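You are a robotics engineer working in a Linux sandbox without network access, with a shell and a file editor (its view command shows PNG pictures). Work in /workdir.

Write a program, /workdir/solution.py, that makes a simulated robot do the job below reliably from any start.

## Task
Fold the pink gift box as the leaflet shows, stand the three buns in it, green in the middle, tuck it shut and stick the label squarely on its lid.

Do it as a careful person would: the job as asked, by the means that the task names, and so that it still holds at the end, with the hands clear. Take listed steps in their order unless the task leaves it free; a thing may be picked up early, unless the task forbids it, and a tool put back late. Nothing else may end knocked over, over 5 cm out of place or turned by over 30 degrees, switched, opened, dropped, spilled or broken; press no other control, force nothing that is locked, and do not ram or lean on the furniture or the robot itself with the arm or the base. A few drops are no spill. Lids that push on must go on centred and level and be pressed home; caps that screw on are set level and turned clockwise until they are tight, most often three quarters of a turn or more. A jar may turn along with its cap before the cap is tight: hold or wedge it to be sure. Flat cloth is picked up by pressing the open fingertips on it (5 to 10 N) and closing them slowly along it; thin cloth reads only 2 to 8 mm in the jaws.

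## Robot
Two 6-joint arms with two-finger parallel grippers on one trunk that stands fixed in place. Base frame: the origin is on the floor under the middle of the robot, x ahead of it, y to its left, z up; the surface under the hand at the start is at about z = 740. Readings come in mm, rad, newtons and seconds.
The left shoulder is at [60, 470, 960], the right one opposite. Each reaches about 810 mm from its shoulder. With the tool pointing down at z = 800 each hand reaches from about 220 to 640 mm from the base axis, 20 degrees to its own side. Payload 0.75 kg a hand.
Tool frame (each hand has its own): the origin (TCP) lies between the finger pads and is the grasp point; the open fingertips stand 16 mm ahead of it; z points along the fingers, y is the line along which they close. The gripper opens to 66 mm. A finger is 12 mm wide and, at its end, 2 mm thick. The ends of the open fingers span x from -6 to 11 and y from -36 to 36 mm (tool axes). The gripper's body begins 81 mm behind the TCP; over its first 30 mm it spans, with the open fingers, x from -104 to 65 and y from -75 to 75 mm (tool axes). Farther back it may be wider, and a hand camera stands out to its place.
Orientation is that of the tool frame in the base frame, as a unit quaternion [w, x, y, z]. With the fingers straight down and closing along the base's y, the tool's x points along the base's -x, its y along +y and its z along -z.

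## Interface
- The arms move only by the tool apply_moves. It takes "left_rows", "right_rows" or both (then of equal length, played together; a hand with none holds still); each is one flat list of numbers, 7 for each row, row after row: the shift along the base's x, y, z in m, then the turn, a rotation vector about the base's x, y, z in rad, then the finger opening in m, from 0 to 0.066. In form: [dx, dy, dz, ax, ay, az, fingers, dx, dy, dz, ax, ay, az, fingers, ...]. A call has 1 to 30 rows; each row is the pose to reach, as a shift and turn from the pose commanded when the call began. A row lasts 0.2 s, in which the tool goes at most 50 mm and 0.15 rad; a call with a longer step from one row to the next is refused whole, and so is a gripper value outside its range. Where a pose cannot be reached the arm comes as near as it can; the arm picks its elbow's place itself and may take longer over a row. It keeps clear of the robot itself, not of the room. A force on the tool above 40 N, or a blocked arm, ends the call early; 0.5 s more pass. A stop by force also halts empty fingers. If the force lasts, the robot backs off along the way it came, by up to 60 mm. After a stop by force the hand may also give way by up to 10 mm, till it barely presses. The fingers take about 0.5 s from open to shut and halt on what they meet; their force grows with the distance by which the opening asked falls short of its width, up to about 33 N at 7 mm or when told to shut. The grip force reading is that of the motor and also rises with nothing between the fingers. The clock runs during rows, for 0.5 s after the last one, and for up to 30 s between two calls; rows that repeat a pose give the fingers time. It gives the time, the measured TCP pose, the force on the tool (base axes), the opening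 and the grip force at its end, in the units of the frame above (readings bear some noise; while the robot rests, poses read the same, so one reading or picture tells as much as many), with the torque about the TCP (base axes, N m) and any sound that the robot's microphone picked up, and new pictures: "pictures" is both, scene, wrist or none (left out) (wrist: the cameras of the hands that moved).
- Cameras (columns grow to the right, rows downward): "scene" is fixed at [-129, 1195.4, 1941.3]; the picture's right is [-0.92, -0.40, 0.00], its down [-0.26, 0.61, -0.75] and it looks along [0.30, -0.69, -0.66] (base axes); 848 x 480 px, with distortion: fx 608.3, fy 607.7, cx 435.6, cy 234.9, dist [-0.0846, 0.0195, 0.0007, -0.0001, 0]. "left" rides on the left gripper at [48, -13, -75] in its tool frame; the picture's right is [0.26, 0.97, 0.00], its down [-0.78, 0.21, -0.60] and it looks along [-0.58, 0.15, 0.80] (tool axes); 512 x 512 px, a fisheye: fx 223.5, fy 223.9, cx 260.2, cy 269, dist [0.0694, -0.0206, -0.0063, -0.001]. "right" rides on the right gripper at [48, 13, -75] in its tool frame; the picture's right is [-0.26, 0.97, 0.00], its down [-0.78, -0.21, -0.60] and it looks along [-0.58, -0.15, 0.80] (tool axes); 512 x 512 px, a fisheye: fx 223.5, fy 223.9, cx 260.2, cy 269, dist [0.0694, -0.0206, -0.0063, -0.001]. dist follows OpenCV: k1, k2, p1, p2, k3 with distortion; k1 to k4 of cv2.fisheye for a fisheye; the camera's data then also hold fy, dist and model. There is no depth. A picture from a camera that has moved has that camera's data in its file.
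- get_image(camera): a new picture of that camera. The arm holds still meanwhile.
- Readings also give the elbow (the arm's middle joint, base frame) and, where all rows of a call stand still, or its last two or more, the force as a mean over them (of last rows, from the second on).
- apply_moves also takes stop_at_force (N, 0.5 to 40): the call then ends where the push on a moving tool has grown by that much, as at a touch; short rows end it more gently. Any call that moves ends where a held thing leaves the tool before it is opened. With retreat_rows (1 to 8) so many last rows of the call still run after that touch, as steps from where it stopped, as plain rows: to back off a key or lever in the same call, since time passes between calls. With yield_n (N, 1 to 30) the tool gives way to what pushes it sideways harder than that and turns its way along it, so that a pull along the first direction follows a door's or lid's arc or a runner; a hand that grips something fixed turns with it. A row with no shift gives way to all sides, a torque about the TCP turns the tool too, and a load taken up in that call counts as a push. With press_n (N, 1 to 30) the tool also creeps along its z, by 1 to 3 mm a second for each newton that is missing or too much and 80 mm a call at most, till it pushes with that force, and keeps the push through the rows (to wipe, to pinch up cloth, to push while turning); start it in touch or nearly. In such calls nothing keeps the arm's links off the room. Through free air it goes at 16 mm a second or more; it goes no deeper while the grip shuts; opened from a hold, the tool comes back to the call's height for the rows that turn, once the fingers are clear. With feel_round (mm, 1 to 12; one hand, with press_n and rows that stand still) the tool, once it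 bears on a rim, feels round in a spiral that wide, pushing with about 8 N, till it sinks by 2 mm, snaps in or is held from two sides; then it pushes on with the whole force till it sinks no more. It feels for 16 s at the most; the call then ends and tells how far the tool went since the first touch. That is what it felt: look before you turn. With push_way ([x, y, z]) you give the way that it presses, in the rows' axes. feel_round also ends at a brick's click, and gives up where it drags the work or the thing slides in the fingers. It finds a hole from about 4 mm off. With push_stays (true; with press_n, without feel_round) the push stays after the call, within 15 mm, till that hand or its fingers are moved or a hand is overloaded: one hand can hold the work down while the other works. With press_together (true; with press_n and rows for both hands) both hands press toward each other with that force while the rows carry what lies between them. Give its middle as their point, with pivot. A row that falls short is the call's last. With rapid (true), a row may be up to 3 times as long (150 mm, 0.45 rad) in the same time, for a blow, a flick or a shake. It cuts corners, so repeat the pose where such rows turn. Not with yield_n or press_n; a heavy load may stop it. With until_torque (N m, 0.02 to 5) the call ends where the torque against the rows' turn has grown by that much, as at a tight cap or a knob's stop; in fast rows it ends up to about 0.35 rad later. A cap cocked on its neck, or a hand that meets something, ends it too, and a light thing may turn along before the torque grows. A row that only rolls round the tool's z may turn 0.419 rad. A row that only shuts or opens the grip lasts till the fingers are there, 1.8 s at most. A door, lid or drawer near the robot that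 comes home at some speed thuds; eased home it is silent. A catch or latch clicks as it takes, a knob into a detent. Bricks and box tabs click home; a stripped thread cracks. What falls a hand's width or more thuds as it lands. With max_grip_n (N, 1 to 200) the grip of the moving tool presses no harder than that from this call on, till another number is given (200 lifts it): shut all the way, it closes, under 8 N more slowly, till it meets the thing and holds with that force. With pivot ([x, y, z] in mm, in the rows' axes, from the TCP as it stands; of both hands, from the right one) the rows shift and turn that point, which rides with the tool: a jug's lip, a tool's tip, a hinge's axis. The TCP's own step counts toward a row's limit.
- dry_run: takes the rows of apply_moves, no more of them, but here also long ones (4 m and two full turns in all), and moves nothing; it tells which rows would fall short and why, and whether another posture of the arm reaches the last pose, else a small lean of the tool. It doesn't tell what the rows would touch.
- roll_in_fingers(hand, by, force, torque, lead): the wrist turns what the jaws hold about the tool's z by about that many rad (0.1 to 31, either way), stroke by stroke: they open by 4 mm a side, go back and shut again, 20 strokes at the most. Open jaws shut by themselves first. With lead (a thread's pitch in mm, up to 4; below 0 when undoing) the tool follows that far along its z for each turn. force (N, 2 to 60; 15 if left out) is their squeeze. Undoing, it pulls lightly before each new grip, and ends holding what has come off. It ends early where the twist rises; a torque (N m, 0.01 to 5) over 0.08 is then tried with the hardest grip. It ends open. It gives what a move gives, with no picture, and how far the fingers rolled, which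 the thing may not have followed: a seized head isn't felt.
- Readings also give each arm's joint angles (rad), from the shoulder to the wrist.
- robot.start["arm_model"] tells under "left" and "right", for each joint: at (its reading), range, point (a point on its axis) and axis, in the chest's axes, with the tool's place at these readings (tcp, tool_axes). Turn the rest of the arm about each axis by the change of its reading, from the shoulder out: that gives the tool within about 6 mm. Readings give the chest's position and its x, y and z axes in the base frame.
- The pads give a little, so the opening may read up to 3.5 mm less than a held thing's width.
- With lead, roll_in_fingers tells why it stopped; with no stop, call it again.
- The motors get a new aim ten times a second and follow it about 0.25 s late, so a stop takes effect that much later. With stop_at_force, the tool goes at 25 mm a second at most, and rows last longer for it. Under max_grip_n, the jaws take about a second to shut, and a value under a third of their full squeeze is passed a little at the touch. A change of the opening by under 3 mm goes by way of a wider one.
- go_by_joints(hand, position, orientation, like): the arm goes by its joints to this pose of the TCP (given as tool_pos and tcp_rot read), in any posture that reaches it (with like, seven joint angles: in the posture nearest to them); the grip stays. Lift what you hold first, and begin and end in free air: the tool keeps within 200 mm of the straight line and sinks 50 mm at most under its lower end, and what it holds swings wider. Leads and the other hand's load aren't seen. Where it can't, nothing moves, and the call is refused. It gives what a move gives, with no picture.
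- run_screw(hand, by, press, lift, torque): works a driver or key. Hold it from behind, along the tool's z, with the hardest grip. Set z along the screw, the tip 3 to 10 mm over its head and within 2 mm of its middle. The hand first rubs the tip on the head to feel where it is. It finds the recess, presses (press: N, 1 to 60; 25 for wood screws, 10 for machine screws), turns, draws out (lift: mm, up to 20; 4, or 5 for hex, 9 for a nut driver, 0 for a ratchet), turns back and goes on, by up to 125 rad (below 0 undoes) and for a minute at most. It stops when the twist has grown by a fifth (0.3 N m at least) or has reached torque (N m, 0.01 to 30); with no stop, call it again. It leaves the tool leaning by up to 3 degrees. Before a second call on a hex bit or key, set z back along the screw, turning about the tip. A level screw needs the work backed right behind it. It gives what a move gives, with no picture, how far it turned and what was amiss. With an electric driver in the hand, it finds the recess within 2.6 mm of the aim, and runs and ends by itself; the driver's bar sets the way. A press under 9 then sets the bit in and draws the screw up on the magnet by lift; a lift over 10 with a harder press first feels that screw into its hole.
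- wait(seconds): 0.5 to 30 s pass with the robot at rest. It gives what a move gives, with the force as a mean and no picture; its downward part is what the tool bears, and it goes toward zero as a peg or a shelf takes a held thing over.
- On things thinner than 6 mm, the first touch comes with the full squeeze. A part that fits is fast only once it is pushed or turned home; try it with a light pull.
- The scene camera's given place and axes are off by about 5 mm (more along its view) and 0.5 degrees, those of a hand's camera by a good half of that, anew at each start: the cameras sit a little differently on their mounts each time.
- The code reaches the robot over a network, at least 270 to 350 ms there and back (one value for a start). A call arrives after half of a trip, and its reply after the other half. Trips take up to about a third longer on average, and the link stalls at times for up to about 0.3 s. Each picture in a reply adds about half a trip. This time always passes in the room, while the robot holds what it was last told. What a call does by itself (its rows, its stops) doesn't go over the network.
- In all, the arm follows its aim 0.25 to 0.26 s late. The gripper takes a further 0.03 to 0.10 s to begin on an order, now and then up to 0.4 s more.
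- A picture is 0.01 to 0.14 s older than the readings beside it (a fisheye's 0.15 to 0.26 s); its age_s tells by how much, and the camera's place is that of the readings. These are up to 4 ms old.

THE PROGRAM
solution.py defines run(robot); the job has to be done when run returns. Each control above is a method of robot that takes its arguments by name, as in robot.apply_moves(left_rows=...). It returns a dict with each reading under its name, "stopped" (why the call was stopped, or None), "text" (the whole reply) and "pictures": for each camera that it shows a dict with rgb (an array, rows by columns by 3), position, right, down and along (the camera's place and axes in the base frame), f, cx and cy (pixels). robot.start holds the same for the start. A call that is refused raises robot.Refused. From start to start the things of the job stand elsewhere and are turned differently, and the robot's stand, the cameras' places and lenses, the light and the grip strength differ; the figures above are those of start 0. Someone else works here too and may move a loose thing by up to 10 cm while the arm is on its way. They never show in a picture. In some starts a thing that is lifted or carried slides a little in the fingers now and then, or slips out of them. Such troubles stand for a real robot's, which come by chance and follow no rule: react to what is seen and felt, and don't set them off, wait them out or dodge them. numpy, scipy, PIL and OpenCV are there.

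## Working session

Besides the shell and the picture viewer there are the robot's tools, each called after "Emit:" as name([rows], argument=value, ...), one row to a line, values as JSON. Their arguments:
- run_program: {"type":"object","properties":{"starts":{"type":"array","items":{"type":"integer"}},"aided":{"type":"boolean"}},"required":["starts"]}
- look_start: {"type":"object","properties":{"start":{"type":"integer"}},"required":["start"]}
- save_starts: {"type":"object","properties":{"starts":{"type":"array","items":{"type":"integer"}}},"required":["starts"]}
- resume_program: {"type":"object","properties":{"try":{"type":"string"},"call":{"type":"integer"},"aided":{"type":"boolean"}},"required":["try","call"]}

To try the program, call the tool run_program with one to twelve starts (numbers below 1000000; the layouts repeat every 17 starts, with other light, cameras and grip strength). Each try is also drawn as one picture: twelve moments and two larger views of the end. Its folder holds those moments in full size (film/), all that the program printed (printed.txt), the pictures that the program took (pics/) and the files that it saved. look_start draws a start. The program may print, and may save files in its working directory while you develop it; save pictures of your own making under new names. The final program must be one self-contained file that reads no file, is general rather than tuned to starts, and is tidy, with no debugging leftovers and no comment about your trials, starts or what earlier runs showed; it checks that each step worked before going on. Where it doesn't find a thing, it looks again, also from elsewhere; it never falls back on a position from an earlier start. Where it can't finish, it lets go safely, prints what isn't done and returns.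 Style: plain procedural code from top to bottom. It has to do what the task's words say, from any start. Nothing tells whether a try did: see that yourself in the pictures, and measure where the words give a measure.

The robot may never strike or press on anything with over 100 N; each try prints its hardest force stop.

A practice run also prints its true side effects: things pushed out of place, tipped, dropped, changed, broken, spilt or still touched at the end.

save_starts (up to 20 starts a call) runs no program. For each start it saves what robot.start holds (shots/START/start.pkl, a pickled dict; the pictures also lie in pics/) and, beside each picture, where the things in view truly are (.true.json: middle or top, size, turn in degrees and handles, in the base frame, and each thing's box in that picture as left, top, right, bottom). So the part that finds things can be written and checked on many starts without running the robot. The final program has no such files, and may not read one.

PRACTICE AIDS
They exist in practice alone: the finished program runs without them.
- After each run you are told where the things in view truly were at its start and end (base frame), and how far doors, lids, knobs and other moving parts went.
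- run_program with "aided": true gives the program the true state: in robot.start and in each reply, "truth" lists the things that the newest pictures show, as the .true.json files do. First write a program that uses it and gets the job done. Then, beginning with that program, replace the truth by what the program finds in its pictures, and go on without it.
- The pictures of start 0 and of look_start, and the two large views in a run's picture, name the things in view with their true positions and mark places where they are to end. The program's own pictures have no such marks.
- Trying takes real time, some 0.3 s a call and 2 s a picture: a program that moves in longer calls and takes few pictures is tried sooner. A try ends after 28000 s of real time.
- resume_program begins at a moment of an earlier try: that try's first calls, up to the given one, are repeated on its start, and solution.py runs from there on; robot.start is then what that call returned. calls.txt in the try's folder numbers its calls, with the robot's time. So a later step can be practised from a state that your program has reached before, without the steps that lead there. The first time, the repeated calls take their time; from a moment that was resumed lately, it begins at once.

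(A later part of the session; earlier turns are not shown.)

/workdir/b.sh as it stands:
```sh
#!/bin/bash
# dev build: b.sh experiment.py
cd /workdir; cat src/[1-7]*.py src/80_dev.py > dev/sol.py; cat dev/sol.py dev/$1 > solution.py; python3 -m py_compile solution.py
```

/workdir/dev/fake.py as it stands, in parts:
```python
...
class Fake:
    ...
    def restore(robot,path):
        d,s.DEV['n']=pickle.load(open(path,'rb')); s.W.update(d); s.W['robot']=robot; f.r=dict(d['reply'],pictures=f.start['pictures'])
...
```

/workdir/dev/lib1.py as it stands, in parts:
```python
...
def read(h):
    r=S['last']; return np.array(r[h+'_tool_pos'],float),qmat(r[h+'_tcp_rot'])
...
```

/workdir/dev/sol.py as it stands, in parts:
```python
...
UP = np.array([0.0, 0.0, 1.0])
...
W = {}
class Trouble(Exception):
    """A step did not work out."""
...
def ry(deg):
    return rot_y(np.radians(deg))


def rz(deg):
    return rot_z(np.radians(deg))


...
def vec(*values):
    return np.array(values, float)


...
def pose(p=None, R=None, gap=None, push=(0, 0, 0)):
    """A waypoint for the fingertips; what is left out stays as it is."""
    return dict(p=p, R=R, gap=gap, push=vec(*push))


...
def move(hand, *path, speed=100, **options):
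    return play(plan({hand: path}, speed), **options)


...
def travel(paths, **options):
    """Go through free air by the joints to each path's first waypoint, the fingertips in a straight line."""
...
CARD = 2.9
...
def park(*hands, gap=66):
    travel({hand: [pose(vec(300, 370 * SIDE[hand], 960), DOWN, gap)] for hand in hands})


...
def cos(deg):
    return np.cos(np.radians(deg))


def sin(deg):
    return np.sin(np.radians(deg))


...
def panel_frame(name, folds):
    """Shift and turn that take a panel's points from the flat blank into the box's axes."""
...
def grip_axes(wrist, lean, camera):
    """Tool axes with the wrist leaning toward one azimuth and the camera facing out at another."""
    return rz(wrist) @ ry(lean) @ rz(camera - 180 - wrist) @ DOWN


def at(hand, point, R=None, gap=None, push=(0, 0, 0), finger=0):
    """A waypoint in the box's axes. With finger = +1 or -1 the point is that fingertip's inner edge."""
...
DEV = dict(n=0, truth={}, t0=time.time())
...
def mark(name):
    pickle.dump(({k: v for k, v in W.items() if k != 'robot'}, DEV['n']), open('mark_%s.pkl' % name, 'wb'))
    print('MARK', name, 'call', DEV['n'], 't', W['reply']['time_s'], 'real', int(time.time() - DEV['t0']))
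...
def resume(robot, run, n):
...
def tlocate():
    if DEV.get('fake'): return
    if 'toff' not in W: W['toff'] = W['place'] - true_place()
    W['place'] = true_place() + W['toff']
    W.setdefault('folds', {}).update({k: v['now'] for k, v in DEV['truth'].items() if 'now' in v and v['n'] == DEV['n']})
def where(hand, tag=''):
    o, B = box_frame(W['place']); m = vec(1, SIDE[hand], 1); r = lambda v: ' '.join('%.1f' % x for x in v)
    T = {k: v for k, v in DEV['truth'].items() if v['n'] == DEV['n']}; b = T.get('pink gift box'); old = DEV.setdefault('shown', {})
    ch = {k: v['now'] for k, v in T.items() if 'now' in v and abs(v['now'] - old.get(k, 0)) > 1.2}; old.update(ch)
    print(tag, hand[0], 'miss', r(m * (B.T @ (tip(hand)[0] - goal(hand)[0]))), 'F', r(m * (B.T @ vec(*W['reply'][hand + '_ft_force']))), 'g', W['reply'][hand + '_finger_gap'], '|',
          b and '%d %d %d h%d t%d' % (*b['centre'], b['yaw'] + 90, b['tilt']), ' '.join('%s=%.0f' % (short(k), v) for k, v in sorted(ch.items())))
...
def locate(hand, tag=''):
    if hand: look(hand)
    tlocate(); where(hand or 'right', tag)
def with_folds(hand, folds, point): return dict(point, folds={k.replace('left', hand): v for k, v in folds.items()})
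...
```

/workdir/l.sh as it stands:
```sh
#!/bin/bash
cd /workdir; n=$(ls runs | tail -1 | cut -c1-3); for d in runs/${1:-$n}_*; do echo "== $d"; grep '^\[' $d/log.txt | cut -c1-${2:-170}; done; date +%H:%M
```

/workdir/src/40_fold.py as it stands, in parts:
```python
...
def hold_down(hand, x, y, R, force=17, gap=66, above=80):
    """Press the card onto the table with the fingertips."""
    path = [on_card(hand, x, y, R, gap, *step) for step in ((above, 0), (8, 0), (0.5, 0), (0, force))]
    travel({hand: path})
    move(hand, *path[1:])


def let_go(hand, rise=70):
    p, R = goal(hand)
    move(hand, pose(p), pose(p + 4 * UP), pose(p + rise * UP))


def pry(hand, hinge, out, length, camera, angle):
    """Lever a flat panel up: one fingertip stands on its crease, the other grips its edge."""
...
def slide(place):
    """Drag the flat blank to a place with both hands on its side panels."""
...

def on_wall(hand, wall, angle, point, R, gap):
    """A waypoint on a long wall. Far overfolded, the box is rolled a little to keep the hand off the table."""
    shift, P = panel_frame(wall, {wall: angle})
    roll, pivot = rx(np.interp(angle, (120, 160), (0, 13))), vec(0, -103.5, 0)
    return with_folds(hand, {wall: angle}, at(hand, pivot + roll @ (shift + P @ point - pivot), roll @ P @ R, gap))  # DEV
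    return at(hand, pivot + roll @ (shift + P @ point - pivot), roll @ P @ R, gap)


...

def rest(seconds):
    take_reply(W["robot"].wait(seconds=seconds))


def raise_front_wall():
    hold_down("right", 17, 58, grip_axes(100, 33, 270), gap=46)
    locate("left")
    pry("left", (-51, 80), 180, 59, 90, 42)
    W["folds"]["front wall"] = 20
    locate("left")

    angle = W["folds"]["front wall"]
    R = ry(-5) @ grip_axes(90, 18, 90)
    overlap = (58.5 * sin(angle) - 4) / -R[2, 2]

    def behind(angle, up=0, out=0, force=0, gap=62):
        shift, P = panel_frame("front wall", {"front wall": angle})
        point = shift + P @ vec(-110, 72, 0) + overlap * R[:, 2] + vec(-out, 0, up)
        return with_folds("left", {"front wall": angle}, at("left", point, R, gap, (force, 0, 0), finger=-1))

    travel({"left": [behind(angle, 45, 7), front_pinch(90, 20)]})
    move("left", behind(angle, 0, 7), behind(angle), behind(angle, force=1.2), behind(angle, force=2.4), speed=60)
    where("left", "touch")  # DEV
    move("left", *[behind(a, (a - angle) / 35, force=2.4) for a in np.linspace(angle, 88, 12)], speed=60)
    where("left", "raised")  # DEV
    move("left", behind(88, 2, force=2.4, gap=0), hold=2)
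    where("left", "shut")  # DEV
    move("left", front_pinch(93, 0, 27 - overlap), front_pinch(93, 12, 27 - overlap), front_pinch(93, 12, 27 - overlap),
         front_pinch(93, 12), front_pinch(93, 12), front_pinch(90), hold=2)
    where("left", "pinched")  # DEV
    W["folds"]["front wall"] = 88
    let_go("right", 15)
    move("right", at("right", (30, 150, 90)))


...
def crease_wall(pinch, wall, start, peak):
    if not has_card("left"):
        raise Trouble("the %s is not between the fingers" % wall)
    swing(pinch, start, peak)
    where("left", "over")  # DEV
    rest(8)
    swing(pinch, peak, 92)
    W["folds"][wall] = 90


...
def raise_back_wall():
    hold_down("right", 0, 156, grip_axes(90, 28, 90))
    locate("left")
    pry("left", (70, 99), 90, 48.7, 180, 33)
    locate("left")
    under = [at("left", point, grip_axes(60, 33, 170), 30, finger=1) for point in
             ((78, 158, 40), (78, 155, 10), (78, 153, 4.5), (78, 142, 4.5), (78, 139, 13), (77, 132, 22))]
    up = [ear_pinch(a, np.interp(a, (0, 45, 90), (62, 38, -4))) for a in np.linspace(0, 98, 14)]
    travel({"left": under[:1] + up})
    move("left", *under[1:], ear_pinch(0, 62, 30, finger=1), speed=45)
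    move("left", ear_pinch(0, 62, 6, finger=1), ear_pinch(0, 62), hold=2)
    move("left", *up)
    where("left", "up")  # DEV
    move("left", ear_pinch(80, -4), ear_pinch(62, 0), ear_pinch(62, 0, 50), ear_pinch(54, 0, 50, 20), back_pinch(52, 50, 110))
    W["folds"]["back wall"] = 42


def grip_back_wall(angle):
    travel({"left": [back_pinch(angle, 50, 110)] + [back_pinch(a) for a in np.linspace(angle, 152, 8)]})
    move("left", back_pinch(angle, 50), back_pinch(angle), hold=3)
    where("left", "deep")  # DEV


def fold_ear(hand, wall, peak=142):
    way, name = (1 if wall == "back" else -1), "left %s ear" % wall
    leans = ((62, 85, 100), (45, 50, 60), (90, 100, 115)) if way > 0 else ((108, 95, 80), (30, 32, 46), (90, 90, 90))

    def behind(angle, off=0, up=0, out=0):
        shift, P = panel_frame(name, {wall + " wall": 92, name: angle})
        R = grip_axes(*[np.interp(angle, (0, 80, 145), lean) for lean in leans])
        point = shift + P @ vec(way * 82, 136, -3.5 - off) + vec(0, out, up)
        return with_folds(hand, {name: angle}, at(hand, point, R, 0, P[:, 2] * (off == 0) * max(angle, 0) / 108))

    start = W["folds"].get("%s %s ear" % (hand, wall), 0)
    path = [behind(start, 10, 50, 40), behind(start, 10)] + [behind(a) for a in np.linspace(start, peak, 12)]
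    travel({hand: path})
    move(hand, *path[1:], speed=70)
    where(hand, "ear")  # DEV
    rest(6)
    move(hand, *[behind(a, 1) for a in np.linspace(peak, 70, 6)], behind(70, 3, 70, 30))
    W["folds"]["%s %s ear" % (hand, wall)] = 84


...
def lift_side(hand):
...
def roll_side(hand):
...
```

Emit:
resume_program(try="025_start2", call=8, aided=true)

```text
start 2: the program ran to its end; ended at 291 s after 89 calls; force stops 0; side effects: gift box is still touched; picture: runs/027_start2/film.png
truly, at the start (base frame, mm): pink gift box middle [359.0, -28.0, 741.0], turned -58.0 degrees; purple cased bun middle [282.0, 341.0, 759.0], turned -115.0 degrees; green cased bun middle [399.0, 339.0, 759.0], turned -72.0 degrees; purple cased bun middle [620.0, 261.0, 759.0], turned -20.0 degrees; order label middle [520.0, -346.0, 815.0], turned -87.0 degrees; pink gift box left back ear middle [361.0, 118.0, 741.0], turned to 0.0 degrees (shut 90.0, open 0.0); pink gift box left lid wing middle [434.0, 153.0, 741.0], turned to 0.0 degrees (shut 90.0, open 0.0); pink gift box left inner wall middle [254.0, 138.0, 741.0], turned to -0.0 degrees (shut 90.0, open 0.0); pink gift box left wall top middle [271.0, 112.0, 741.0], turned to -0.0 degrees (shut 90.0, open 0.0); pink gift box left outer wall middle [288.0, 84.0, 741.0], turned to -0.0 degrees (shut 90.0, open 0.0); pink gift box front wall middle [291.0, -70.0, 741.0], turned to 0.0 degrees (shut 90.0, open 0.0); pink gift box left front ear middle [227.0, 34.0, 741.0], turned to -0.0 degrees (shut 90.0, open 0.0); pink gift box right front ear middle [357.0, -174.0, 741.0], turned to -0.0 degrees (shut 90.0, open 0.0); pink gift box back wall middle [427.0, 15.0, 741.0], turned to -0.0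 degrees (shut 90.0, open 0.0); pink gift box right outer wall middle [429.0, -140.0, 741.0], turned to -0.0 degrees (shut 90.0, open 0.0); pink gift box lid middle [494.0, 57.0, 741.0], turned to -0.0 degrees (shut 90.0, open 0.0)
truly, at the end (base frame, mm): pink gift box middle [367.0, 28.0, 741.0], turned -88.0 degrees; purple cased bun middle [282.0, 341.0, 759.0], turned -115.0 degrees; green cased bun middle [399.0, 339.0, 759.0], turned -72.0 degrees; purple cased bun middle [620.0, 261.0, 759.0], turned -20.0 degrees; order label middle [520.0, -346.0, 815.0], turned -87.0 degrees; pink gift box front wall middle [312.0, 26.0, 770.0], turned to 82.7 degrees (shut 90.0, open 0.0); pink gift box left outer wall middle [362.0, 161.0, 742.0], turned to 0.4 degrees (shut 90.0, open 0.0); pink gift box left front ear middle [307.0, 148.0, 769.0], turned to -1.2 degrees (shut 90.0, open 0.0); pink gift box back wall middle [426.0, 31.0, 770.0], turned to 75.9 degrees (shut 90.0, open 0.0); pink gift box left back ear middle [420.0, 153.0, 768.0], turned to 2.3 degrees (shut 90.0, open 0.0); pink gift box right front ear middle [317.0, -96.0, 769.0], turned to -0.5 degrees (shut 90.0, open 0.0); pink gift box left wall top middle [360.0, 193.0, 742.0], turned to 1.0 degrees (shut 90.0, open 0.0); pink gift box right lid wing middle [451.0, -82.0, 846.0], turned to -1.3 degrees (shut 90.0, open 0.0); pink gift box right back ear middle [425.0, -91.0, 770.0], turned to 15.0 degrees (shut 90.0, open 0.0); pink gift box right outer wall middle [373.0, -104.0, 742.0], turned to 0.3 degrees (shut 90.0, open 0.0); pink gift box lid middle [446.0, 32.0, 846.0], turned to -0.8 degrees (shut 90.0, open 0.0)
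truly, parts that move: pink gift box left back ear turns from 90 (shut) to 0 (open) degrees: 0 at the start, -10.3 to 60.4 on the way, 2.3 at the end; pink gift box left lid wing turns from 90 (shut) to 0 (open) degrees: 0 at the start, 0 to 1.5 on the way, 1.5 at the end; pink gift box left inner wall turns from 90 (shut) to 0 (open) degrees: -0 at the start, -0 to 0.9 on the way, 0.8 at the end; pink gift box left wall top turns from 90 (shut) to 0 (open) degrees: -0 at the start, -0 to 1.8 on the way, 1 at the end; pink gift box left outer wall turns from 90 (shut) to 0 (open) degrees: -0 at the start, -1.1 to 2.8 on the way, 0.4 at the end; pink gift box front wall turns from 90 (shut) to 0 (open) degrees: 0 at the start, 0 to 140.2 on the way, 82.7 at the end; pink gift box left front ear turns from 90 (shut) to 0 (open) degrees: -0 at the start, -8 to -0 on the way, -1.2 at the end; pink gift box right front ear turns from 90 (shut) to 0 (open) degrees: -0 at the start, -8 to 0.1 on the way, -0.5 at the end
```

```bash
cd /workdir && ./l.sh | cut -c1-190
```

```text
== runs/027_start2
[13]  l miss 1.2 1.6 -0.5 F 0.0 -0.4 -1.8 g 66.0 | 371 2 742 h8 t0 
[13] MARK slid call 13 t 49.6 real 18
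[16]  l miss 1.0 1.1 0.3 F -0.2 1.2 -0.6 g 66.0 | 371 3 741 h8 t0 
[20] pried l miss 1.9 1.6 0.6 F -5.3 13.4 24.7 g 55.9 | 371 3 741 h8 t0 FW=45
[22]  l miss -0.3 -0.2 -1.5 F 3.6 -4.5 -0.9 g 65.5 | 372 3 741 h8 t0 FW=16
[24] touch l miss 2.3 -0.3 -0.2 F -5.1 4.9 1.3 g 62.3 | 372 3 741 h8 t0 
[25] raised l miss 2.3 3.0 -4.0 F -6.2 5.8 0.0 g 62.3 | 380 2 741 h3 t0 FW=74
[26] shut l miss 12.5 2.7 -2.0 F 2.9 -6.5 -0.2 g 4.1 | 382 1 741 h1 t0 FW=79
[27] pinched l miss 8.7 -2.0 4.8 F 5.6 -3.7 0.2 g 3.0 | 378 2 741 h3 t0 FW=85
[31] over l miss 1.4 -2.8 3.8 F -4.3 4.3 3.0 g 3.5 | 347 7 761 h10 t13 BW=10 FW=139 LFE=-4 RBE=3 RFE=-5
[35]  l miss -0.8 -1.2 0.3 F 2.6 -3.3 -1.2 g 23.9 | 346 11 742 h9 t0 BW=-0 FW=83 LFE=-1 RBE=1 RFE=-1 RLW=1
[35] MARK front call 35 t 106.9 real 74
[38]  l miss -0.5 -0.3 0.7 F 0.6 -0.4 -0.8 g 23.9 | 346 11 742 h9 t0 RWT=1
[42] pried l miss -0.5 -2.4 0.6 F -6.0 8.9 21.4 g 47.6 | 346 11 742 h9 t0 LBE=40
[44]  l miss 0.4 -0.2 -0.4 F 4.3 -6.6 -2.0 g 60.5 | 346 11 742 h9 t0 LBE=15
[48] up l miss -0.1 -2.5 0.7 F 3.9 -3.0 -3.9 g 2.1 | 345 11 742 h9 t0 BW=96 LBE=-4
[50]  l miss -0.9 -1.1 -0.9 F -1.6 -0.7 -2.5 g 49.9 | 344 12 742 h9 t0 BW=42 LBE=10
[53] deep l miss 0.1 -2.4 -0.3 F 0.5 0.5 1.3 g 2.1 | 345 12 742 h9 t0 BW=52 LBE=6 LLW=1
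[55] MARK deep call 55 t 172.1 real 129
[56] over l miss 3.3 0.3 1.4 F 1.5 -0.9 2.3 g 3.0 | 342 7 759 h6 t16 BW=133 LBE=-8
[60] rest l miss -0.2 0.3 -0.5 F -2.4 1.4 1.6 g 24.2 | 343 8 741 h9 t0 BW=80 LBE=2
[62] MARK back call 62 t 194.8 real 152
[64]  r miss -0.1 2.0 -1.5 F -3.2 3.3 0.6 g 66.0 | 369 26 742 h0 t0 BW=89 LBE=1
[68] pried r miss -0.5 -1.3 0.1 F -7.9 9.2 23.2 g 55.7 | 371 29 742 h-1 t0 RBE=-1 RIW=46
[71]  r miss 2.2 0.4 1.2 F 2.8 -3.4 -1.5 g 66.0 | 371 29 742 h-1 t0 RIW=18 RWT=-0
[73] ear r miss 13.1 11.0 -1.3 F 2.6 5.4 1.6 g 0.0 | 361 40 743 h-9 t1 LBE=16 RBE=31
[77] ear r miss 5.6 4.9 -1.3 F -2.3 8.5 0.8 g 0.0 | 377 32 745 h1 t2 LBE=1 LOW=2 RBE=15 RLW=-1 RWT=1
[80]  r miss 2.2 0.2 0.8 F 2.6 -3.2 -2.0 g 0.0 | 373 26 747 h0 t3 
[80] MARK ears call 80 t 248.8 real 208
[82]  l miss 0.0 -2.2 1.2 F 4.5 -1.5 -1.5 g 40.2 | 368 28 741 h2 t0 BW=76 LBE=2 LOW=0
[86]  r miss 1.3 0.6 1.3 F -0.2 0.9 -0.5 g 0.0 | 367 28 741 h2 t0 
[86] MARK floor call 86 t 262.1 real 217
[89] lifted r miss 1.1 1.2 0.3 F -1.7 4.9 0.3 g 43.9 | 367 28 741 h2 t0 
[91]  r miss -0.3 -0.1 -1.2 F -0.2 0.1 -3.5 g 43.9 | 367 28 741 h2 t0 RIW=23
[91] MARK lifted call 91 t 278.5 real 233
[93] 140 r miss 0.9 0.2 -0.4 F -1.8 3.7 1.6 g 33.4 | 367 28 741 h2 t0 RWT=4
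[94] 168 r miss 0.0 -1.1 0.4 F 0.4 -1.8 1.7 g 17.5 | 367 28 741 h2 t0 
[95] pinched r miss -0.7 0.1 -1.4 F 2.2 -4.3 -1.8 g 0.0 | 367 28 741 h2 t0 
[95] MARK rolled call 95 t 288.4 real 240
[97]  r miss 2.0 1.3 -0.8 F 1.1 1.2 -2.5 g 29.9 | 367 28 741 h2 t0 
[97] real 243
03:49
```

```bash
cd /workdir
python3 - <<'E'
s=open('/workdir/src/40_fold.py').read()
old=s[s.index('def on_wall'):s.index('def rest(')]
s=s.replace(old,'''def on_wall(hand, wall, angle, point, R, gap, most):
    """A waypoint on a long wall. Beyond the angle `most` the hand turns no further, to stay off the table."""
    shift, P = panel_frame(wall, {wall: angle})
    push = -UP * np.interp(angle, (110, 140), (0, 3.5))
    return with_folds(hand, {wall: angle}, at(hand, shift + P @ point, panel_frame(wall, {wall: min(angle, most)})[1] @ R, gap, push))  # DEV
    return at(hand, shift + P @ point, panel_frame(wall, {wall: min(angle, most)})[1] @ R, gap, push)


def front_pinch(angle, gap=0, back=0):
    R = rz(-24) @ grip_axes(180, 90, 90)
    return on_wall("left", "front wall", angle, vec(-91, 42, CARD / 2) - back * R[:, 2], R, gap, 134)


def back_pinch(angle, gap=0, back=0):
    R = rz(-37) @ grip_axes(90, 90, 180)
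    return on_wall("left", "back wall", angle, vec(100 + 0.7 * back, 91 + 0.75 * back, CARD / 2), R, gap, 126)


def swing(pinch, start, end, **options):
    move("left", *[pinch(a) for a in np.linspace(start, end, int(abs(end - start) / 5) + 2)[1:]], **options)


''')
old=s[s.index('    swing(pinch, start, peak)'):s.index('    W["folds"][wall] = 90')]
s=s.replace(old,'''    swing(pinch, start, 132)
    swing(pinch, 132, peak, max_grip_n=8)
    where("left", "over")  # DEV
    rest(8)
    swing(pinch, peak, 92, max_grip_n=200)
''')
s=s.replace('hold_down("right", 17, 58, grip_axes(100, 33, 270), gap=46)','hold_down("right", 17, 56, grip_axes(100, 33, 270), gap=46)')
s=s.replace('R = ry(-5) @ grip_axes(90, 18, 90)','R = ry(-5) @ grip_axes(90, 24, 90)').replace('vec(-110, 72, 0)','vec(-110, 50, 0)').replace('27 - overlap','21 - overlap')
s=s.replace('50, 110)','50, 88)')
open('/workdir/src/40_fold.py','w').write(s)
E
cat > dev/e18.py <<'E'
def dev(robot):
    restore(robot,'/workdir/runs/025_start2/mark_cal.pkl'); tlocate(); W['folds']={}
    for k in range(2): slide(vec(374,35,0)); locate('left')
    mark('slid')
    raise_front_wall(); mark('raised')
    W['place']=vec(360,40,3); move('left',front_pinch(88),speed=50)
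    crease_wall(front_pinch,'front wall',88,156)
    move('left',front_pinch(92,24),front_pinch(92,24,50)); locate('left'); mark('front')
    raise_back_wall(); locate('left')
    grip_back_wall(52); let_go('right'); park('right'); mark('deep')
    crease_wall(back_pinch,'back wall',52,149)
    W['place']=vec(368,45,0); move('left',back_pinch(90),speed=50)
    move('left',back_pinch(88,40),back_pinch(88,40,88)); locate('left','rest'); mark('back')
    hold_down('left',0,50,ry(-12)@grip_axes(90,22,0),14,0,100)
    travel({'right':[at('right',(-20,250,100),grip_axes(90,0,10))]}); locate('right'); mark('floor')
    pry('right',(-14,167),90,57,0,42); move('right',at('right',(-20,250,100),grip_axes(90,0,10))); locate('right')
    fold_ear('right','back'); fold_ear('right','front'); locate('right'); mark('ears')
    lift_side('right'); locate('right'); mark('lifted'); roll_side('right'); mark('rolled')
    move('right',pose(gap=30),at('right',(-34,100,110))); locate('right')
E
./b.sh e18.py && python3 dev/fake.py 2
```

```text
  25 pry:18<raise_front_wall:3 13 rows: hands 13 (10 cam/eye)
  26 pry:23<raise_front_wall:3 5 rows: hands 14 (1 cam/eye)
  54 raise_back_wall:11<dev:8 27 rows: r RLW 2 (26 cam)
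  63 swing:1<crease_wall:4 4 rows: l table 6 (3 rail)
  78 dev:15 7 rows: r RLW 2 (0 eye)
  81 fold_ear:13<dev:16 17 rows: r RLW -1 (16 f-)
  83 fold_ear:16<dev:16 10 rows: r RLW -0 (0 f-)
  85 fold_ear:13<dev:16 17 rows: r q4 17 (4); r RFE -3 (5 f-); r RLW -11 (16 rail)
  87 fold_ear:16<dev:16 10 rows: r RLW -11 (0 rail)
  89 travel:29<lift_side:5 15 rows: r feeder 6 (14 f-)
  90 lift_side:6<dev:17 27 rows: r feeder -31 (4 rail); r RIW -6 (9 f-)
  95 roll_side:11<dev:17 21 rows: r RFE 1 (20 f-)
  96 roll_side:13<dev:17 3 rows: r RFE -0 (2 f-); r FW 2 (2 f+)
  97 roll_side:15<dev:17 1 rows: r FW 2 (0 f+); r RFE -5 (0 f-)
  98 dev:18 6 rows: r FW 2 (0 f+); r ROW 2 (0 f-); r RIW -1 (0 f-)
fake ok 99 calls 242 s [368.  45.   0.]
```

```bash
cd /workdir && for o in "(62, 85, 104), (45, 50, 62), (90, 100, 115)) if way > 0 else ((104, 95, 88), (30, 36, 54), (90, 95, 115)" "(62, 85, 108), (45, 52, 62), (90, 100, 110)) if way > 0 else ((100, 95, 84), (36, 40, 56), (90, 100, 120)"; do python3 - "$o" <<'E'
import re,sys
s=open('/workdir/src/40_fold.py').read()
s=re.sub(r'    leans = .*\n','    leans = ('+sys.argv[1]+')\n',s)
open('/workdir/src/40_fold.py','w').write(s)
E
./b.sh e18.py && python3 dev/fake.py 2 | grep -E "fold_ear|ok"; done
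```

```text
  85 fold_ear:13<dev:16 19 rows: r RFE -3 (5 f-); r RLW 3 (14 rail)
fake ok 99 calls 243 s [368.  45.   0.]
  85 fold_ear:13<dev:16 21 rows: r RFE -4 (5 f-); r RLW -4 (20 cam)
  87 fold_ear:16<dev:16 14 rows: r RLW -4 (0 cam)
fake ok 99 calls 243 s [368.  45.   0.]
```

```bash
cd /workdir && python3 - "(62, 85, 104), (45, 50, 62), (90, 100, 115)) if way > 0 else ((106, 95, 88), (32, 36, 54), (90, 95, 113)" <<'E'
import re,sys
s=open('/workdir/src/40_fold.py').read()
s=re.sub(r'    leans = .*\n','    leans = ('+sys.argv[1]+')\n',s)
open('/workdir/src/40_fold.py','w').write(s)
E
./b.sh e18.py && python3 dev/fake.py 2 | grep -E "fold_ear|ok"
```

```text
  85 fold_ear:13<dev:16 17 rows: r q4 19 (4); r RFE -3 (5 f-); r RLW 2 (13 rail)
  87 fold_ear:16<dev:16 14 rows: r RLW 3 (3 rail)
fake ok 99 calls 242 s [368.  45.   0.]
```

Emit:
resume_program(try="025_start2", call=8, aided=true)

```text
start 2: the program ran to its end; ended at 297 s after 91 calls; force stops 0; side effects: gift box is still touched; picture: runs/028_start2/film.png
truly, at the start (base frame, mm): pink gift box middle [359.0, -28.0, 741.0], turned -58.0 degrees; purple cased bun middle [282.0, 341.0, 759.0], turned -115.0 degrees; green cased bun middle [399.0, 339.0, 759.0], turned -72.0 degrees; purple cased bun middle [620.0, 261.0, 759.0], turned -20.0 degrees; order label middle [520.0, -346.0, 815.0], turned -87.0 degrees; pink gift box left back ear middle [361.0, 118.0, 741.0], turned to 0.0 degrees (shut 90.0, open 0.0); pink gift box left lid wing middle [434.0, 153.0, 741.0], turned to 0.0 degrees (shut 90.0, open 0.0); pink gift box left inner wall middle [254.0, 138.0, 741.0], turned to -0.0 degrees (shut 90.0, open 0.0); pink gift box left wall top middle [271.0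, 112.0, 741.0], turned to -0.0 degrees (shut 90.0, open 0.0); pink gift box left outer wall middle [288.0, 84.0, 741.0], turned to -0.0 degrees (shut 90.0, open 0.0); pink gift box front wall middle [291.0, -70.0, 741.0], turned to 0.0 degrees (shut 90.0, open 0.0); pink gift box left front ear middle [227.0, 34.0, 741.0], turned to -0.0 degrees (shut 90.0, open 0.0); pink gift box right front ear middle [357.0, -174.0, 741.0], turned to -0.0 degrees (shut 90.0, open 0.0); pink gift box back wall middle [427.0, 15.0, 741.0], turned to -0.0 degrees (shut 90.0, open 0.0); pink gift box right outer wall middle [429.0, -140.0, 741.0], turned to -0.0 degrees (shut 90.0, open 0.0); pink gift box lid middle [494.0, 57.0, 741.0], turned to -0.0 degrees (shut 90.0, open 0.0)
truly, at the end (base frame, mm): pink gift box middle [385.0, 55.0, 741.0], turned -79.0 degrees; purple cased bun middle [282.0, 341.0, 759.0], turned -115.0 degrees; green cased bun middle [399.0, 339.0, 759.0], turned -72.0 degrees; purple cased bun middle [620.0, 261.0, 759.0], turned -20.0 degrees; order label middle [520.0, -346.0, 815.0], turned -87.0 degrees; pink gift box front wall middle [329.0, 44.0, 770.0], turned to 78.5 degrees (shut 90.0, open 0.0); pink gift box left outer wall middle [359.0, 185.0, 742.0], turned to 0.5 degrees (shut 90.0, open 0.0); pink gift box left front ear middle [304.0, 164.0, 768.0], turned to -1.2 degrees (shut 90.0, open 0.0); pink gift box back wall middle [442.0, 67.0, 770.0], turned to 75.9 degrees (shut 90.0, open 0.0); pink gift box left back ear middle [416.0, 186.0, 769.0], turned to 3.5 degrees (shut 90.0, open 0.0); pink gift box right front ear middle [355.0, -76.0, 769.0], turned to 4.5 degrees (shut 90.0, open 0.0); pink gift box left wall top middle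 [352.0, 217.0, 742.0], turned to 1.0 degrees (shut 90.0, open 0.0); pink gift box right lid wing middle [483.0, -40.0, 847.0], turned to 1.2 degrees (shut 90.0, open 0.0); pink gift box right back ear middle [441.0, -40.0, 774.0], turned to 79.0 degrees (shut 90.0, open 0.0); pink gift box right outer wall middle [411.0, -75.0, 742.0], turned to 0.1 degrees (shut 90.0, open 0.0); pink gift box lid middle [461.0, 71.0, 846.0], turned to -0.3 degrees (shut 90.0, open 0.0)
truly, parts that move: pink gift box left back ear turns from 90 (shut) to 0 (open) degrees: 0 at the start, -9.2 to 60.3 on the way, 3.5 at the end; pink gift box left lid wing turns from 90 (shut) to 0 (open) degrees: 0 at the start, -4.2 to 1.3 on the way, -1.2 at the end; pink gift box left inner wall turns from 90 (shut) to 0 (open) degrees: -0 at the start, -0 to -0 on the way, -0 at the end; pink gift box left wall top turns from 90 (shut) to 0 (open) degrees: -0 at the start, -0 to 1.4 on the way, 1 at the end; pink gift box left outer wall turns from 90 (shut) to 0 (open) degrees: -0 at the start, -0 to 0.7 on the way, 0.5 at the end; pink gift box front wall turns from 90 (shut) to 0 (open) degrees: 0 at the start, 0 to 141.1 on the way, 78.5 at the end; pink gift box left front ear turns from 90 (shut) to 0 (open) degrees: -0 at the start, -9.8 to -0 on the way, -1.2 at the end; pink gift box right front ear turns from 90 (shut) to 0 (open) degrees: -0 at the start, -9.8 to 15.3 on the way, 4.5 at the end
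```

```bash
cd /workdir && ./l.sh | cut -c1-190
```

```text
== runs/028_start2
[13]  l miss 0.6 0.8 -0.2 F -0.2 -0.5 -1.8 g 66.0 | 370 22 742 h10 t0 
[18]  l miss 1.6 1.4 -0.8 F -0.5 0.3 -1.8 g 66.0 | 376 33 742 h1 t0 
[18] MARK slid call 18 t 58.9 real 27
[21]  l miss 1.2 0.9 -0.1 F -0.6 0.9 -0.4 g 66.0 | 377 34 741 h1 t0 
[25] pried l miss 2.8 1.9 0.6 F -7.3 11.7 24.7 g 57.0 | 377 34 741 h1 t0 FW=46
[27]  l miss 0.4 -0.6 -0.9 F 3.7 -4.0 -0.8 g 66.0 | 377 34 741 h1 t0 FW=18
[29] touch l miss 3.6 1.1 -0.6 F -6.0 2.1 3.4 g 62.8 | 377 34 741 h1 t0 
[30] raised l miss 0.3 1.9 -3.2 F -7.5 5.0 0.0 g 62.8 | 378 34 741 h0 t0 FW=86
[31] shut l miss 9.1 3.1 -0.3 F 1.8 -2.9 0.0 g 3.5 | 385 32 741 h-4 t0 FW=83
[32] pinched l miss 3.6 -0.8 -0.4 F 6.7 -5.7 -0.1 g 3.0 | 381 33 741 h-2 t0 FW=86
[34] MARK raised call 34 t 96.6 real 72
[37] over l miss -1.6 -4.4 8.9 F -6.3 6.3 16.1 g 3.5 | 367 38 741 h4 t0 FW=139 LFE=-4 RFE=-4
[41]  l miss 0.4 -0.8 0.5 F 2.9 -3.2 -1.7 g 24.4 | 362 43 742 h4 t0 FW=84 LFE=-1 RFE=-1
[41] MARK front call 41 t 116.6 real 97
[44]  l miss 0.3 -1.2 0.9 F 0.4 0.2 0.4 g 24.4 | 362 43 742 h4 t0 RWT=1
[48] pried l miss -1.1 -2.3 0.6 F -4.4 3.2 20.9 g 47.1 | 362 43 742 h3 t0 LBE=38
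[50]  l miss 0.0 -0.8 -0.3 F 4.9 -5.9 -2.4 g 60.7 | 363 43 742 h3 t0 LBE=14
[54] up l miss -0.8 -2.4 2.3 F 1.7 0.9 1.8 g 2.3 | 361 43 742 h4 t0 BW=95 LBE=-6 RBE=1
[56]  l miss -0.2 -0.3 -1.3 F -0.4 -0.3 -2.5 g 49.9 | 361 43 742 h4 t0 BW=41 LBE=8 RLW=1
[59] deep l miss -0.7 -1.1 -0.4 F 2.5 -1.1 1.9 g 2.3 | 361 43 742 h4 t0 BW=52 LBE=6 LLW=1
[61] MARK deep call 61 t 182.4 real 211
[63] over l miss 7.5 -1.0 6.2 F 0.6 1.6 13.0 g 4.6 | 358 43 741 h3 t0 BW=136 LBE=-2 LLW=-2 LWT=1
[68] rest l miss 2.0 -1.1 -1.2 F 4.3 -0.8 -3.1 g 40.2 | 368 45 742 h0 t0 BW=80 LBE=3
[68] MARK back call 68 t 203.7 real 257
[72]  r miss -0.3 1.4 -0.5 F -3.8 2.6 -0.5 g 66.0 | 369 45 741 h0 t0 
[72] MARK floor call 72 t 218.9 real 283
[76] pried r miss -1.3 -1.3 0.3 F -8.6 10.1 21.9 g 55.2 | 369 45 741 h0 t0 RBE=-1 RIW=46
[79]  r miss 0.5 -0.5 1.3 F 2.5 -2.8 -1.8 g 66.0 | 369 46 741 h0 t0 RIW=19
[81] ear r miss 4.9 2.4 1.5 F 1.3 0.4 1.8 g 0.0 | 368 46 741 h0 t0 BW=79 RBE=137
[85] ear r miss -5.4 -0.2 -1.2 F -0.9 2.5 2.7 g 0.0 | 385 55 742 h11 t0 BW=76 FW=100 RBE=79 RFE=15
[88]  r miss 0.4 -0.9 -0.4 F 3.1 -1.7 -2.6 g 0.0 | 385 55 741 h11 t0 FW=84 RFE=5
[88] MARK ears call 88 t 267.5 real 378
[91] lifted r miss 0.7 0.2 0.3 F -3.3 3.5 0.9 g 43.5 | 385 55 741 h11 t0 FW=78
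[93]  r miss -0.1 0.2 -3.4 F -0.4 -0.1 -2.2 g 43.5 | 385 55 741 h11 t0 RIW=24
[93] MARK lifted call 93 t 283.8 real 414
[95] 140 r miss -0.2 0.2 -0.4 F -2.6 4.6 1.6 g 32.4 | 385 55 741 h11 t0 RWT=5
[96] 168 r miss -0.3 -0.8 0.7 F 0.9 -2.2 1.1 g 17.5 | 385 55 741 h11 t0 
[97] pinched r miss -1.5 0.1 -1.4 F 3.0 -5.8 -2.9 g 0.0 | 385 55 741 h11 t0 
[97] MARK rolled call 97 t 293.6 real 431
[99]  r miss 1.1 0.5 -0.1 F 3.9 -3.7 -1.0 g 29.9 | 385 55 741 h11 t0 
[99] real 437
03:59
```

```bash
cd /workdir && python3 - <<'E'
s=open('/workdir/src/40_fold.py').read()
old=s[s.index('def on_wall'):s.index('def front_pinch(')]
s=s.replace(old,'''def on_wall(hand, wall, angle, point, R, gap, most, depth):
    """A pinch on a long wall. Beyond the angle `most` the hand turns no further: it opens and presses."""
    shift, P = panel_frame(wall, {wall: angle})
    push = -UP * np.interp(angle, (110, 140), (0, 3.5))
    if angle > most + 6:
        gap = 3 + depth * np.tan(np.radians(angle - most))
    axes = panel_frame(wall, {wall: min(angle, most + 6 - min(max(angle - most - 6, 0) / 3, 6))})[1] @ R
    return with_folds(hand, {wall: angle}, at(hand, shift + P @ point, axes, gap, push, -np.sign(R[2, 1])))  # DEV
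    return at(hand, shift + P @ point, axes, gap, push, -np.sign(R[2, 1]))


''')
s=s.replace('vec(-91, 42, CARD / 2) - back * R[:, 2], R, gap, 134)','vec(-91, 42, 0.6) - back * R[:, 2], R, gap, 132, 22)').replace('0.75 * back, CARD / 2), R, gap, 126)','0.75 * back, 0.6), R, gap, 124, 36)')
s=s.replace('''    swing(pinch, start, 132)
    swing(pinch, 132, peak, max_grip_n=8)
''','''    swing(pinch, start, peak)
''').replace('swing(pinch, peak, 92, max_grip_n=200)','swing(pinch, peak, 92)\n    where("left", "back")  # DEV').replace('int(abs(end - start) / 5)','int(abs(end - start) / 4)')
s=s.replace('behind(a, (a - angle) / 35, force=2.4) for a','behind(a, (a - angle) / 35, 0, 2.4, min(overlap * cos(a) / sin(a) + 20, 62))\n                   for a').replace('gap=0), hold=2)\n    where("left", "shut")','gap=0), speed=15, hold=2)\n    where("left", "shut")')
s=s.replace('{wall + " wall": 92, name: angle}','{wall + " wall": np.interp(angle, (40, 100), (stands, 90)), name: angle}').replace('vec(0, out, up)\n        return with_folds(hand, {name','vec(0, out, up + np.interp(angle, (0, 20, 50, 100), (0, 2.5, 3, 1)))\n        return with_folds(hand, {name')
s=s.replace('''    def behind(angle, off=0, up=0, out=0):
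        shift, P = panel_frame(name''','''    stands = min(W["folds"][wall + " wall"], 88)

    def behind(angle, off=0, up=0, out=0):
        shift, P = panel_frame(name''')
open('/workdir/src/40_fold.py','w').write(s)
s=open('/workdir/dev/e18.py').read()
s=s.replace("""025_start2/mark_cal.pkl'); tlocate(); W['folds']={}
    for k in range(2): slide(vec(374,35,0)); locate('left')
    mark('slid')""","028_start2/mark_slid.pkl')")
open('/workdir/dev/e18.py','w').write(s)
E
./b.sh e18.py && python3 dev/fake.py 2 | grep -vE "roll_side|pry"
```

```text
  53 raise_back_wall:11<dev:6 27 rows: r RLW 2 (26 cam)
  58 grip_back_wall:2<dev:7 7 rows: l LLW -1 (5 f+); l LBE -1 (5 f+); l L -1 (5 f+)
  61 swing:1<crease_wall:3 25 rows: l table 4 (24 rail)
  63 swing:1<crease_wall:6 15 rows: l table 6 (0 rail)
  65 dev:10 6 rows: l L -1 (0 f+); l LBE -1 (0 f+); l LLW -1 (0 f+)
  76 dev:13 7 rows: r RLW 2 (0 eye)
  79 fold_ear:15<dev:14 17 rows: r RLW 2 (16 f-)
  81 fold_ear:18<dev:14 10 rows: r RLW 3 (0 f-)
  83 fold_ear:15<dev:14 17 rows: r q4 19 (4); r RLW 3 (13 rail)
  85 fold_ear:18<dev:14 14 rows: r RLW 3 (2 rail)
  87 travel:29<lift_side:5 14 rows: r feeder 6 (13 f-)
  88 lift_side:6<dev:15 27 rows: r feeder -31 (4 rail); r RIW -6 (9 f-)
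  96 dev:16 6 rows: r FW 2 (0 f+); r ROW 2 (0 f-); r RIW -1 (0 f-)
fake ok 97 calls 224 s [368.  45.   0.]
```

```bash
cd /workdir && cat >> src/80_dev.py <<'E'
def expect(name, lo, hi=200):
    v = DEV['truth'].get(name, {}).get('now', lo)
    if not DEV.get('fake') and not lo <= v <= hi: raise Trouble('%s %s' % (name, v))
E
sed -i "s/mark('ears')/mark('ears'); expect('right front ear',65); expect('right back ear',65)/; s/mark('front')/mark('front'); expect('front wall',80)/" dev/e18.py; ./b.sh e18.py
```

```text
(no output)
```

Emit:
resume_program(try="028_start2", call=18, aided=true)

```text
start 2: the program ran to its end; ended at 119 s after 22 calls; force stops 0; side effects: none; picture: runs/029_start2/film.png
truly, at the start (base frame, mm): pink gift box middle [359.0, -28.0, 741.0], turned -58.0 degrees; purple cased bun middle [282.0, 341.0, 759.0], turned -115.0 degrees; green cased bun middle [399.0, 339.0, 759.0], turned -72.0 degrees; purple cased bun middle [620.0, 261.0, 759.0], turned -20.0 degrees; order label middle [520.0, -346.0, 815.0], turned -87.0 degrees; pink gift box left back ear middle [361.0, 118.0, 741.0], turned to 0.0 degrees (shut 90.0, open 0.0); pink gift box left lid wing middle [434.0, 153.0, 741.0], turned to 0.0 degrees (shut 90.0, open 0.0); pink gift box left inner wall middle [254.0, 138.0, 741.0], turned to -0.0 degrees (shut 90.0, open 0.0); pink gift box left wall top middle [271.0, 112.0, 741.0], turned to -0.0 degrees (shut 90.0, open 0.0); pink gift box left outer wall middle [288.0, 84.0, 741.0], turned to -0.0 degrees (shut 90.0, open 0.0); pink gift box front wall middle [291.0, -70.0, 741.0], turned to 0.0 degrees (shut 90.0, open 0.0); pink gift box left front ear middle [227.0, 34.0, 741.0], turned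 to -0.0 degrees (shut 90.0, open 0.0); pink gift box right front ear middle [357.0, -174.0, 741.0], turned to -0.0 degrees (shut 90.0, open 0.0); pink gift box back wall middle [427.0, 15.0, 741.0], turned to -0.0 degrees (shut 90.0, open 0.0); pink gift box right outer wall middle [429.0, -140.0, 741.0], turned to -0.0 degrees (shut 90.0, open 0.0); pink gift box lid middle [494.0, 57.0, 741.0], turned to -0.0 degrees (shut 90.0, open 0.0)
truly, at the end (base frame, mm): pink gift box middle [379.0, 49.0, 742.0], turned -90.0 degrees; purple cased bun middle [282.0, 341.0, 759.0], turned -115.0 degrees; green cased bun middle [399.0, 339.0, 759.0], turned -72.0 degrees; purple cased bun middle [620.0, 261.0, 759.0], turned -20.0 degrees; order label middle [520.0, -346.0, 815.0], turned -87.0 degrees; pink gift box front wall middle [316.0, 49.0, 768.0], turned to 66.1 degrees (shut 90.0, open 0.0); pink gift box left front ear middle [317.0, 172.0, 767.0], turned to -0.0 degrees (shut 90.0, open 0.0); pink gift box right wall top middle [378.0, -116.0, 742.0], turned to 0.2 degrees (shut 90.0, open 0.0); pink gift box right inner wall middle [378.0, -148.0, 742.0], turned to -0.0 degrees (shut 90.0, open 0.0); pink gift box right outer wall middle [378.0, -84.0, 742.0], turned to 0.0 degrees (shut 90.0, open 0.0); pink gift box right back ear middle [457.0, -74.0, 742.0], turned to 0.2 degrees (shut 90.0, open 0.0); pink gift box right front ear middle [316.0, -73.0, 767.0], turned to 0.0 degrees (shut 90.0, open 0.0); pink gift box left outer wall middle [380.0, 181.0, 742.0], turned to 0.0 degrees (shut 90.0, open 0.0); pink gift box left wall top middle [380.0, 214.0, 742.0], turned to 0.3 degrees (shut 90.0, open 0.0); pink gift box right lid wing middle [538.0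, -65.0, 742.0], turned to 0.1 degrees (shut 90.0, open 0.0); pink gift box back wall middle [460.0, 48.0, 741.0], turned to 0.1 degrees (shut 90.0, open 0.0)
truly, parts that move: pink gift box left back ear turns from 90 (shut) to 0 (open) degrees: 0 at the start, 0 to 0.2 on the way, 0.2 at the end; pink gift box left lid wing turns from 90 (shut) to 0 (open) degrees: 0 at the start, 0 to 0.1 on the way, 0.1 at the end; pink gift box left inner wall turns from 90 (shut) to 0 (open) degrees: -0 at the start, -0 to -0 on the way, -0 at the end; pink gift box left wall top turns from 90 (shut) to 0 (open) degrees: -0 at the start, -0 to 0.4 on the way, 0.3 at the end; pink gift box left outer wall turns from 90 (shut) to 0 (open) degrees: -0 at the start, -0 to 0.2 on the way, 0 at the end; pink gift box front wall turns from 90 (shut) to 0 (open) degrees: 0 at the start, 0 to 116.9 on the way, 66.1 at the end; pink gift box left front ear turns from 90 (shut) to 0 (open) degrees: -0 at the start, -0 to -0 on the way, -0 at the end; pink gift box right front ear turns from 90 (shut) to 0 (open) degrees: -0 at the start, -0 to -0 on the way, 0 at the end
expect:998 < dev:1004 < run:949 Trouble('front wall 66.1')
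```

```bash
cd /workdir && ./l.sh | cut -c1-190
```

```text
== runs/029_start2
[21]  l miss 1.4 0.9 -0.1 F -0.2 0.0 0.1 g 66.0 | 376 34 741 h1 t0 
[25] pried l miss 3.1 2.2 0.4 F -6.3 11.9 23.8 g 56.4 | 377 34 741 h1 t0 FW=45
[27]  l miss 0.3 -0.6 -0.9 F 3.9 -2.7 -1.1 g 66.0 | 377 34 741 h1 t0 FW=18
[29] touch l miss 2.8 0.3 -0.5 F -5.4 2.1 4.0 g 62.6 | 377 34 741 h1 t0 
[30] raised l miss -0.8 0.9 -2.1 F -6.5 2.8 -1.9 g 20.9 | 383 32 741 h-3 t0 FW=78
[31] shut l miss 5.2 1.1 -1.3 F 2.3 -7.5 -0.6 g 3.0 | 383 32 741 h-3 t0 FW=82
[32] pinched l miss 2.1 -1.0 -1.1 F 5.0 -7.1 -5.0 g 2.8 | 380 33 741 h-1 t0 FW=86
[34] MARK raised call 34 t 97.0 real 126
[36] over l miss -2.8 0.2 -2.4 F 2.0 -1.9 -1.1 g 11.7 | 396 41 742 h-1 t0 FW=117
[38] back l miss 0.5 0.0 0.5 F 1.9 -2.0 -3.2 g 2.5 | 362 42 765 h3 t9 BW=3 FW=82
[40]  l miss -0.4 -1.7 -0.4 F 2.8 -3.1 -1.7 g 23.7 | 379 49 742 h0 t0 BW=0 FW=66
[40] MARK front call 40 t 118.0 real 168
[40] expect:998 < dev:1004 < run:949 Trouble('front wall 66.1')
[40] real 168
04:03
```

```bash
cd /workdir && cat > dev/e19.py <<'E'
def dev(robot):
    resume(robot,'028',79); W['folds'].update({'front wall':84,'back wall':80,'right inner wall':19}); locate('right')
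    fold_ear('right','back'); fold_ear('right','front'); locate('right'); mark('ears'); expect('right front ear',65); expect('right back ear',65)
    lift_side('right'); locate('right'); mark('lifted'); roll_side('right'); mark('rolled')
    move('right',pose(gap=30),at('right',(-34,100,110))); locate('right')
E
./b.sh e19.py; python3 dev/fake.py 2 | tail -1
```

```text
fake ok 100 calls 59 s [367.   45.4   0. ]
```

Emit:
resume_program(try="028_start2", call=79, aided=true)

```text
start 2: the program ran to its end; ended at 269 s after 10 calls; force stops 0; side effects: gift box is still touched; picture: runs/030_start2/film.png
truly, at the start (base frame, mm): pink gift box middle [359.0, -28.0, 741.0], turned -58.0 degrees; purple cased bun middle [282.0, 341.0, 759.0], turned -115.0 degrees; green cased bun middle [399.0, 339.0, 759.0], turned -72.0 degrees; purple cased bun middle [620.0, 261.0, 759.0], turned -20.0 degrees; order label middle [520.0, -346.0, 815.0], turned -87.0 degrees; pink gift box left back ear middle [361.0, 118.0, 741.0], turned to 0.0 degrees (shut 90.0, open 0.0); pink gift box left lid wing middle [434.0, 153.0, 741.0], turned to 0.0 degrees (shut 90.0, open 0.0); pink gift box left inner wall middle [254.0, 138.0, 741.0], turned to -0.0 degrees (shut 90.0, open 0.0); pink gift box left wall top middle [271.0, 112.0, 741.0], turned to -0.0 degrees (shut 90.0, open 0.0); pink gift box left outer wall middle [288.0, 84.0, 741.0], turned to -0.0 degrees (shut 90.0, open 0.0); pink gift box front wall middle [291.0, -70.0, 741.0], turned to 0.0 degrees (shut 90.0, open 0.0); pink gift box left front ear middle [227.0, 34.0, 741.0], turned to -0.0 degrees (shut 90.0, open 0.0); pink gift box right front ear middle [357.0, -174.0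, 741.0], turned to -0.0 degrees (shut 90.0, open 0.0); pink gift box back wall middle [427.0, 15.0, 741.0], turned to -0.0 degrees (shut 90.0, open 0.0); pink gift box right outer wall middle [429.0, -140.0, 741.0], turned to -0.0 degrees (shut 90.0, open 0.0); pink gift box lid middle [494.0, 57.0, 741.0], turned to -0.0 degrees (shut 90.0, open 0.0)
truly, at the end (base frame, mm): pink gift box middle [357.0, 46.0, 741.0], turned -97.0 degrees; purple cased bun middle [282.0, 341.0, 759.0], turned -115.0 degrees; green cased bun middle [399.0, 339.0, 759.0], turned -72.0 degrees; purple cased bun middle [620.0, 261.0, 759.0], turned -20.0 degrees; order label middle [520.0, -346.0, 815.0], turned -87.0 degrees; pink gift box front wall middle [302.0, 52.0, 770.0], turned to 83.0 degrees (shut 90.0, open 0.0); pink gift box left outer wall middle [372.0, 178.0, 742.0], turned to 0.2 degrees (shut 90.0, open 0.0); pink gift box right lid wing middle [416.0, -75.0, 848.0], turned to 0.3 degrees (shut 90.0, open 0.0); pink gift box left front ear middle [316.0, 174.0, 769.0], turned to -1.2 degrees (shut 90.0, open 0.0); pink gift box back wall middle [414.0, 39.0, 770.0], turned to 78.7 degrees (shut 90.0, open 0.0); pink gift box left back ear middle [426.0, 161.0, 769.0], turned to 3.5 degrees (shut 90.0, open 0.0); pink gift box right back ear middle [391.0, -80.0, 770.0], turned to 22.1 degrees (shut 90.0, open 0.0); pink gift box left wall top middle [376.0, 210.0, 742.0], turned to 1.0 degrees (shut 90.0, open 0.0); pink gift box right front ear middle [288.0, -69.0, 769.0], turned to -1.2 degrees (shut 90.0, open 0.0); pink gift box right inner wall middle [334.0, -148.0, 751.0], turned to 18.6 degrees (shut 90.0, open 0.0); pink gift box right wall top middle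 [338.0, -118.0, 742.0], turned to 0.4 degrees (shut 90.0, open 0.0)
truly, parts that move: pink gift box left back ear turns from 90 (shut) to 0 (open) degrees: 0 at the start, -9.2 to 60.3 on the way, 3.5 at the end; pink gift box left lid wing turns from 90 (shut) to 0 (open) degrees: 0 at the start, -4.2 to 1.3 on the way, -1.2 at the end; pink gift box left inner wall turns from 90 (shut) to 0 (open) degrees: -0 at the start, -0 to -0 on the way, -0 at the end; pink gift box left wall top turns from 90 (shut) to 0 (open) degrees: -0 at the start, -0 to 1.4 on the way, 1 at the end; pink gift box left outer wall turns from 90 (shut) to 0 (open) degrees: -0 at the start, -0 to 0.7 on the way, 0.2 at the end; pink gift box front wall turns from 90 (shut) to 0 (open) degrees: 0 at the start, 0 to 141.1 on the way, 83 at the end; pink gift box left front ear turns from 90 (shut) to 0 (open) degrees: -0 at the start, -9.8 to -0 on the way, -1.2 at the end; pink gift box right front ear turns from 90 (shut) to 0 (open) degrees: -0 at the start, -9.8 to -0 on the way, -1.2 at the end
expect:998 < dev:1001 < run:949 Trouble('right front ear -1.2')
```

```bash
cd /workdir && ./l.sh | cut -c1-190
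```

```text
== runs/030_start2
[80]  r miss -0.1 -0.5 1.1 F 2.7 -3.5 -1.9 g 66.0 | 369 46 741 h0 t0 BW=80 FW=83 LBE=3 RIW=19
[82] ear r miss 25.2 20.7 0.2 F 2.4 8.9 3.7 g 0.0 | 366 48 741 h-1 t0 BW=94 RBE=42 RLW=1
[86] ear r miss -8.2 -4.4 -0.4 F 0.5 -0.7 1.1 g 0.0 | 357 46 741 h-7 t0 BW=79 RBE=22
[89]  r miss 0.5 -1.1 0.2 F 3.2 -2.7 -2.2 g 0.0 | 357 46 741 h-7 t0 
[89] MARK ears call 89 t 268.1 real 308
[89] expect:998 < dev:1001 < run:949 Trouble('right front ear -1.2')
[89] real 308
04:09
```

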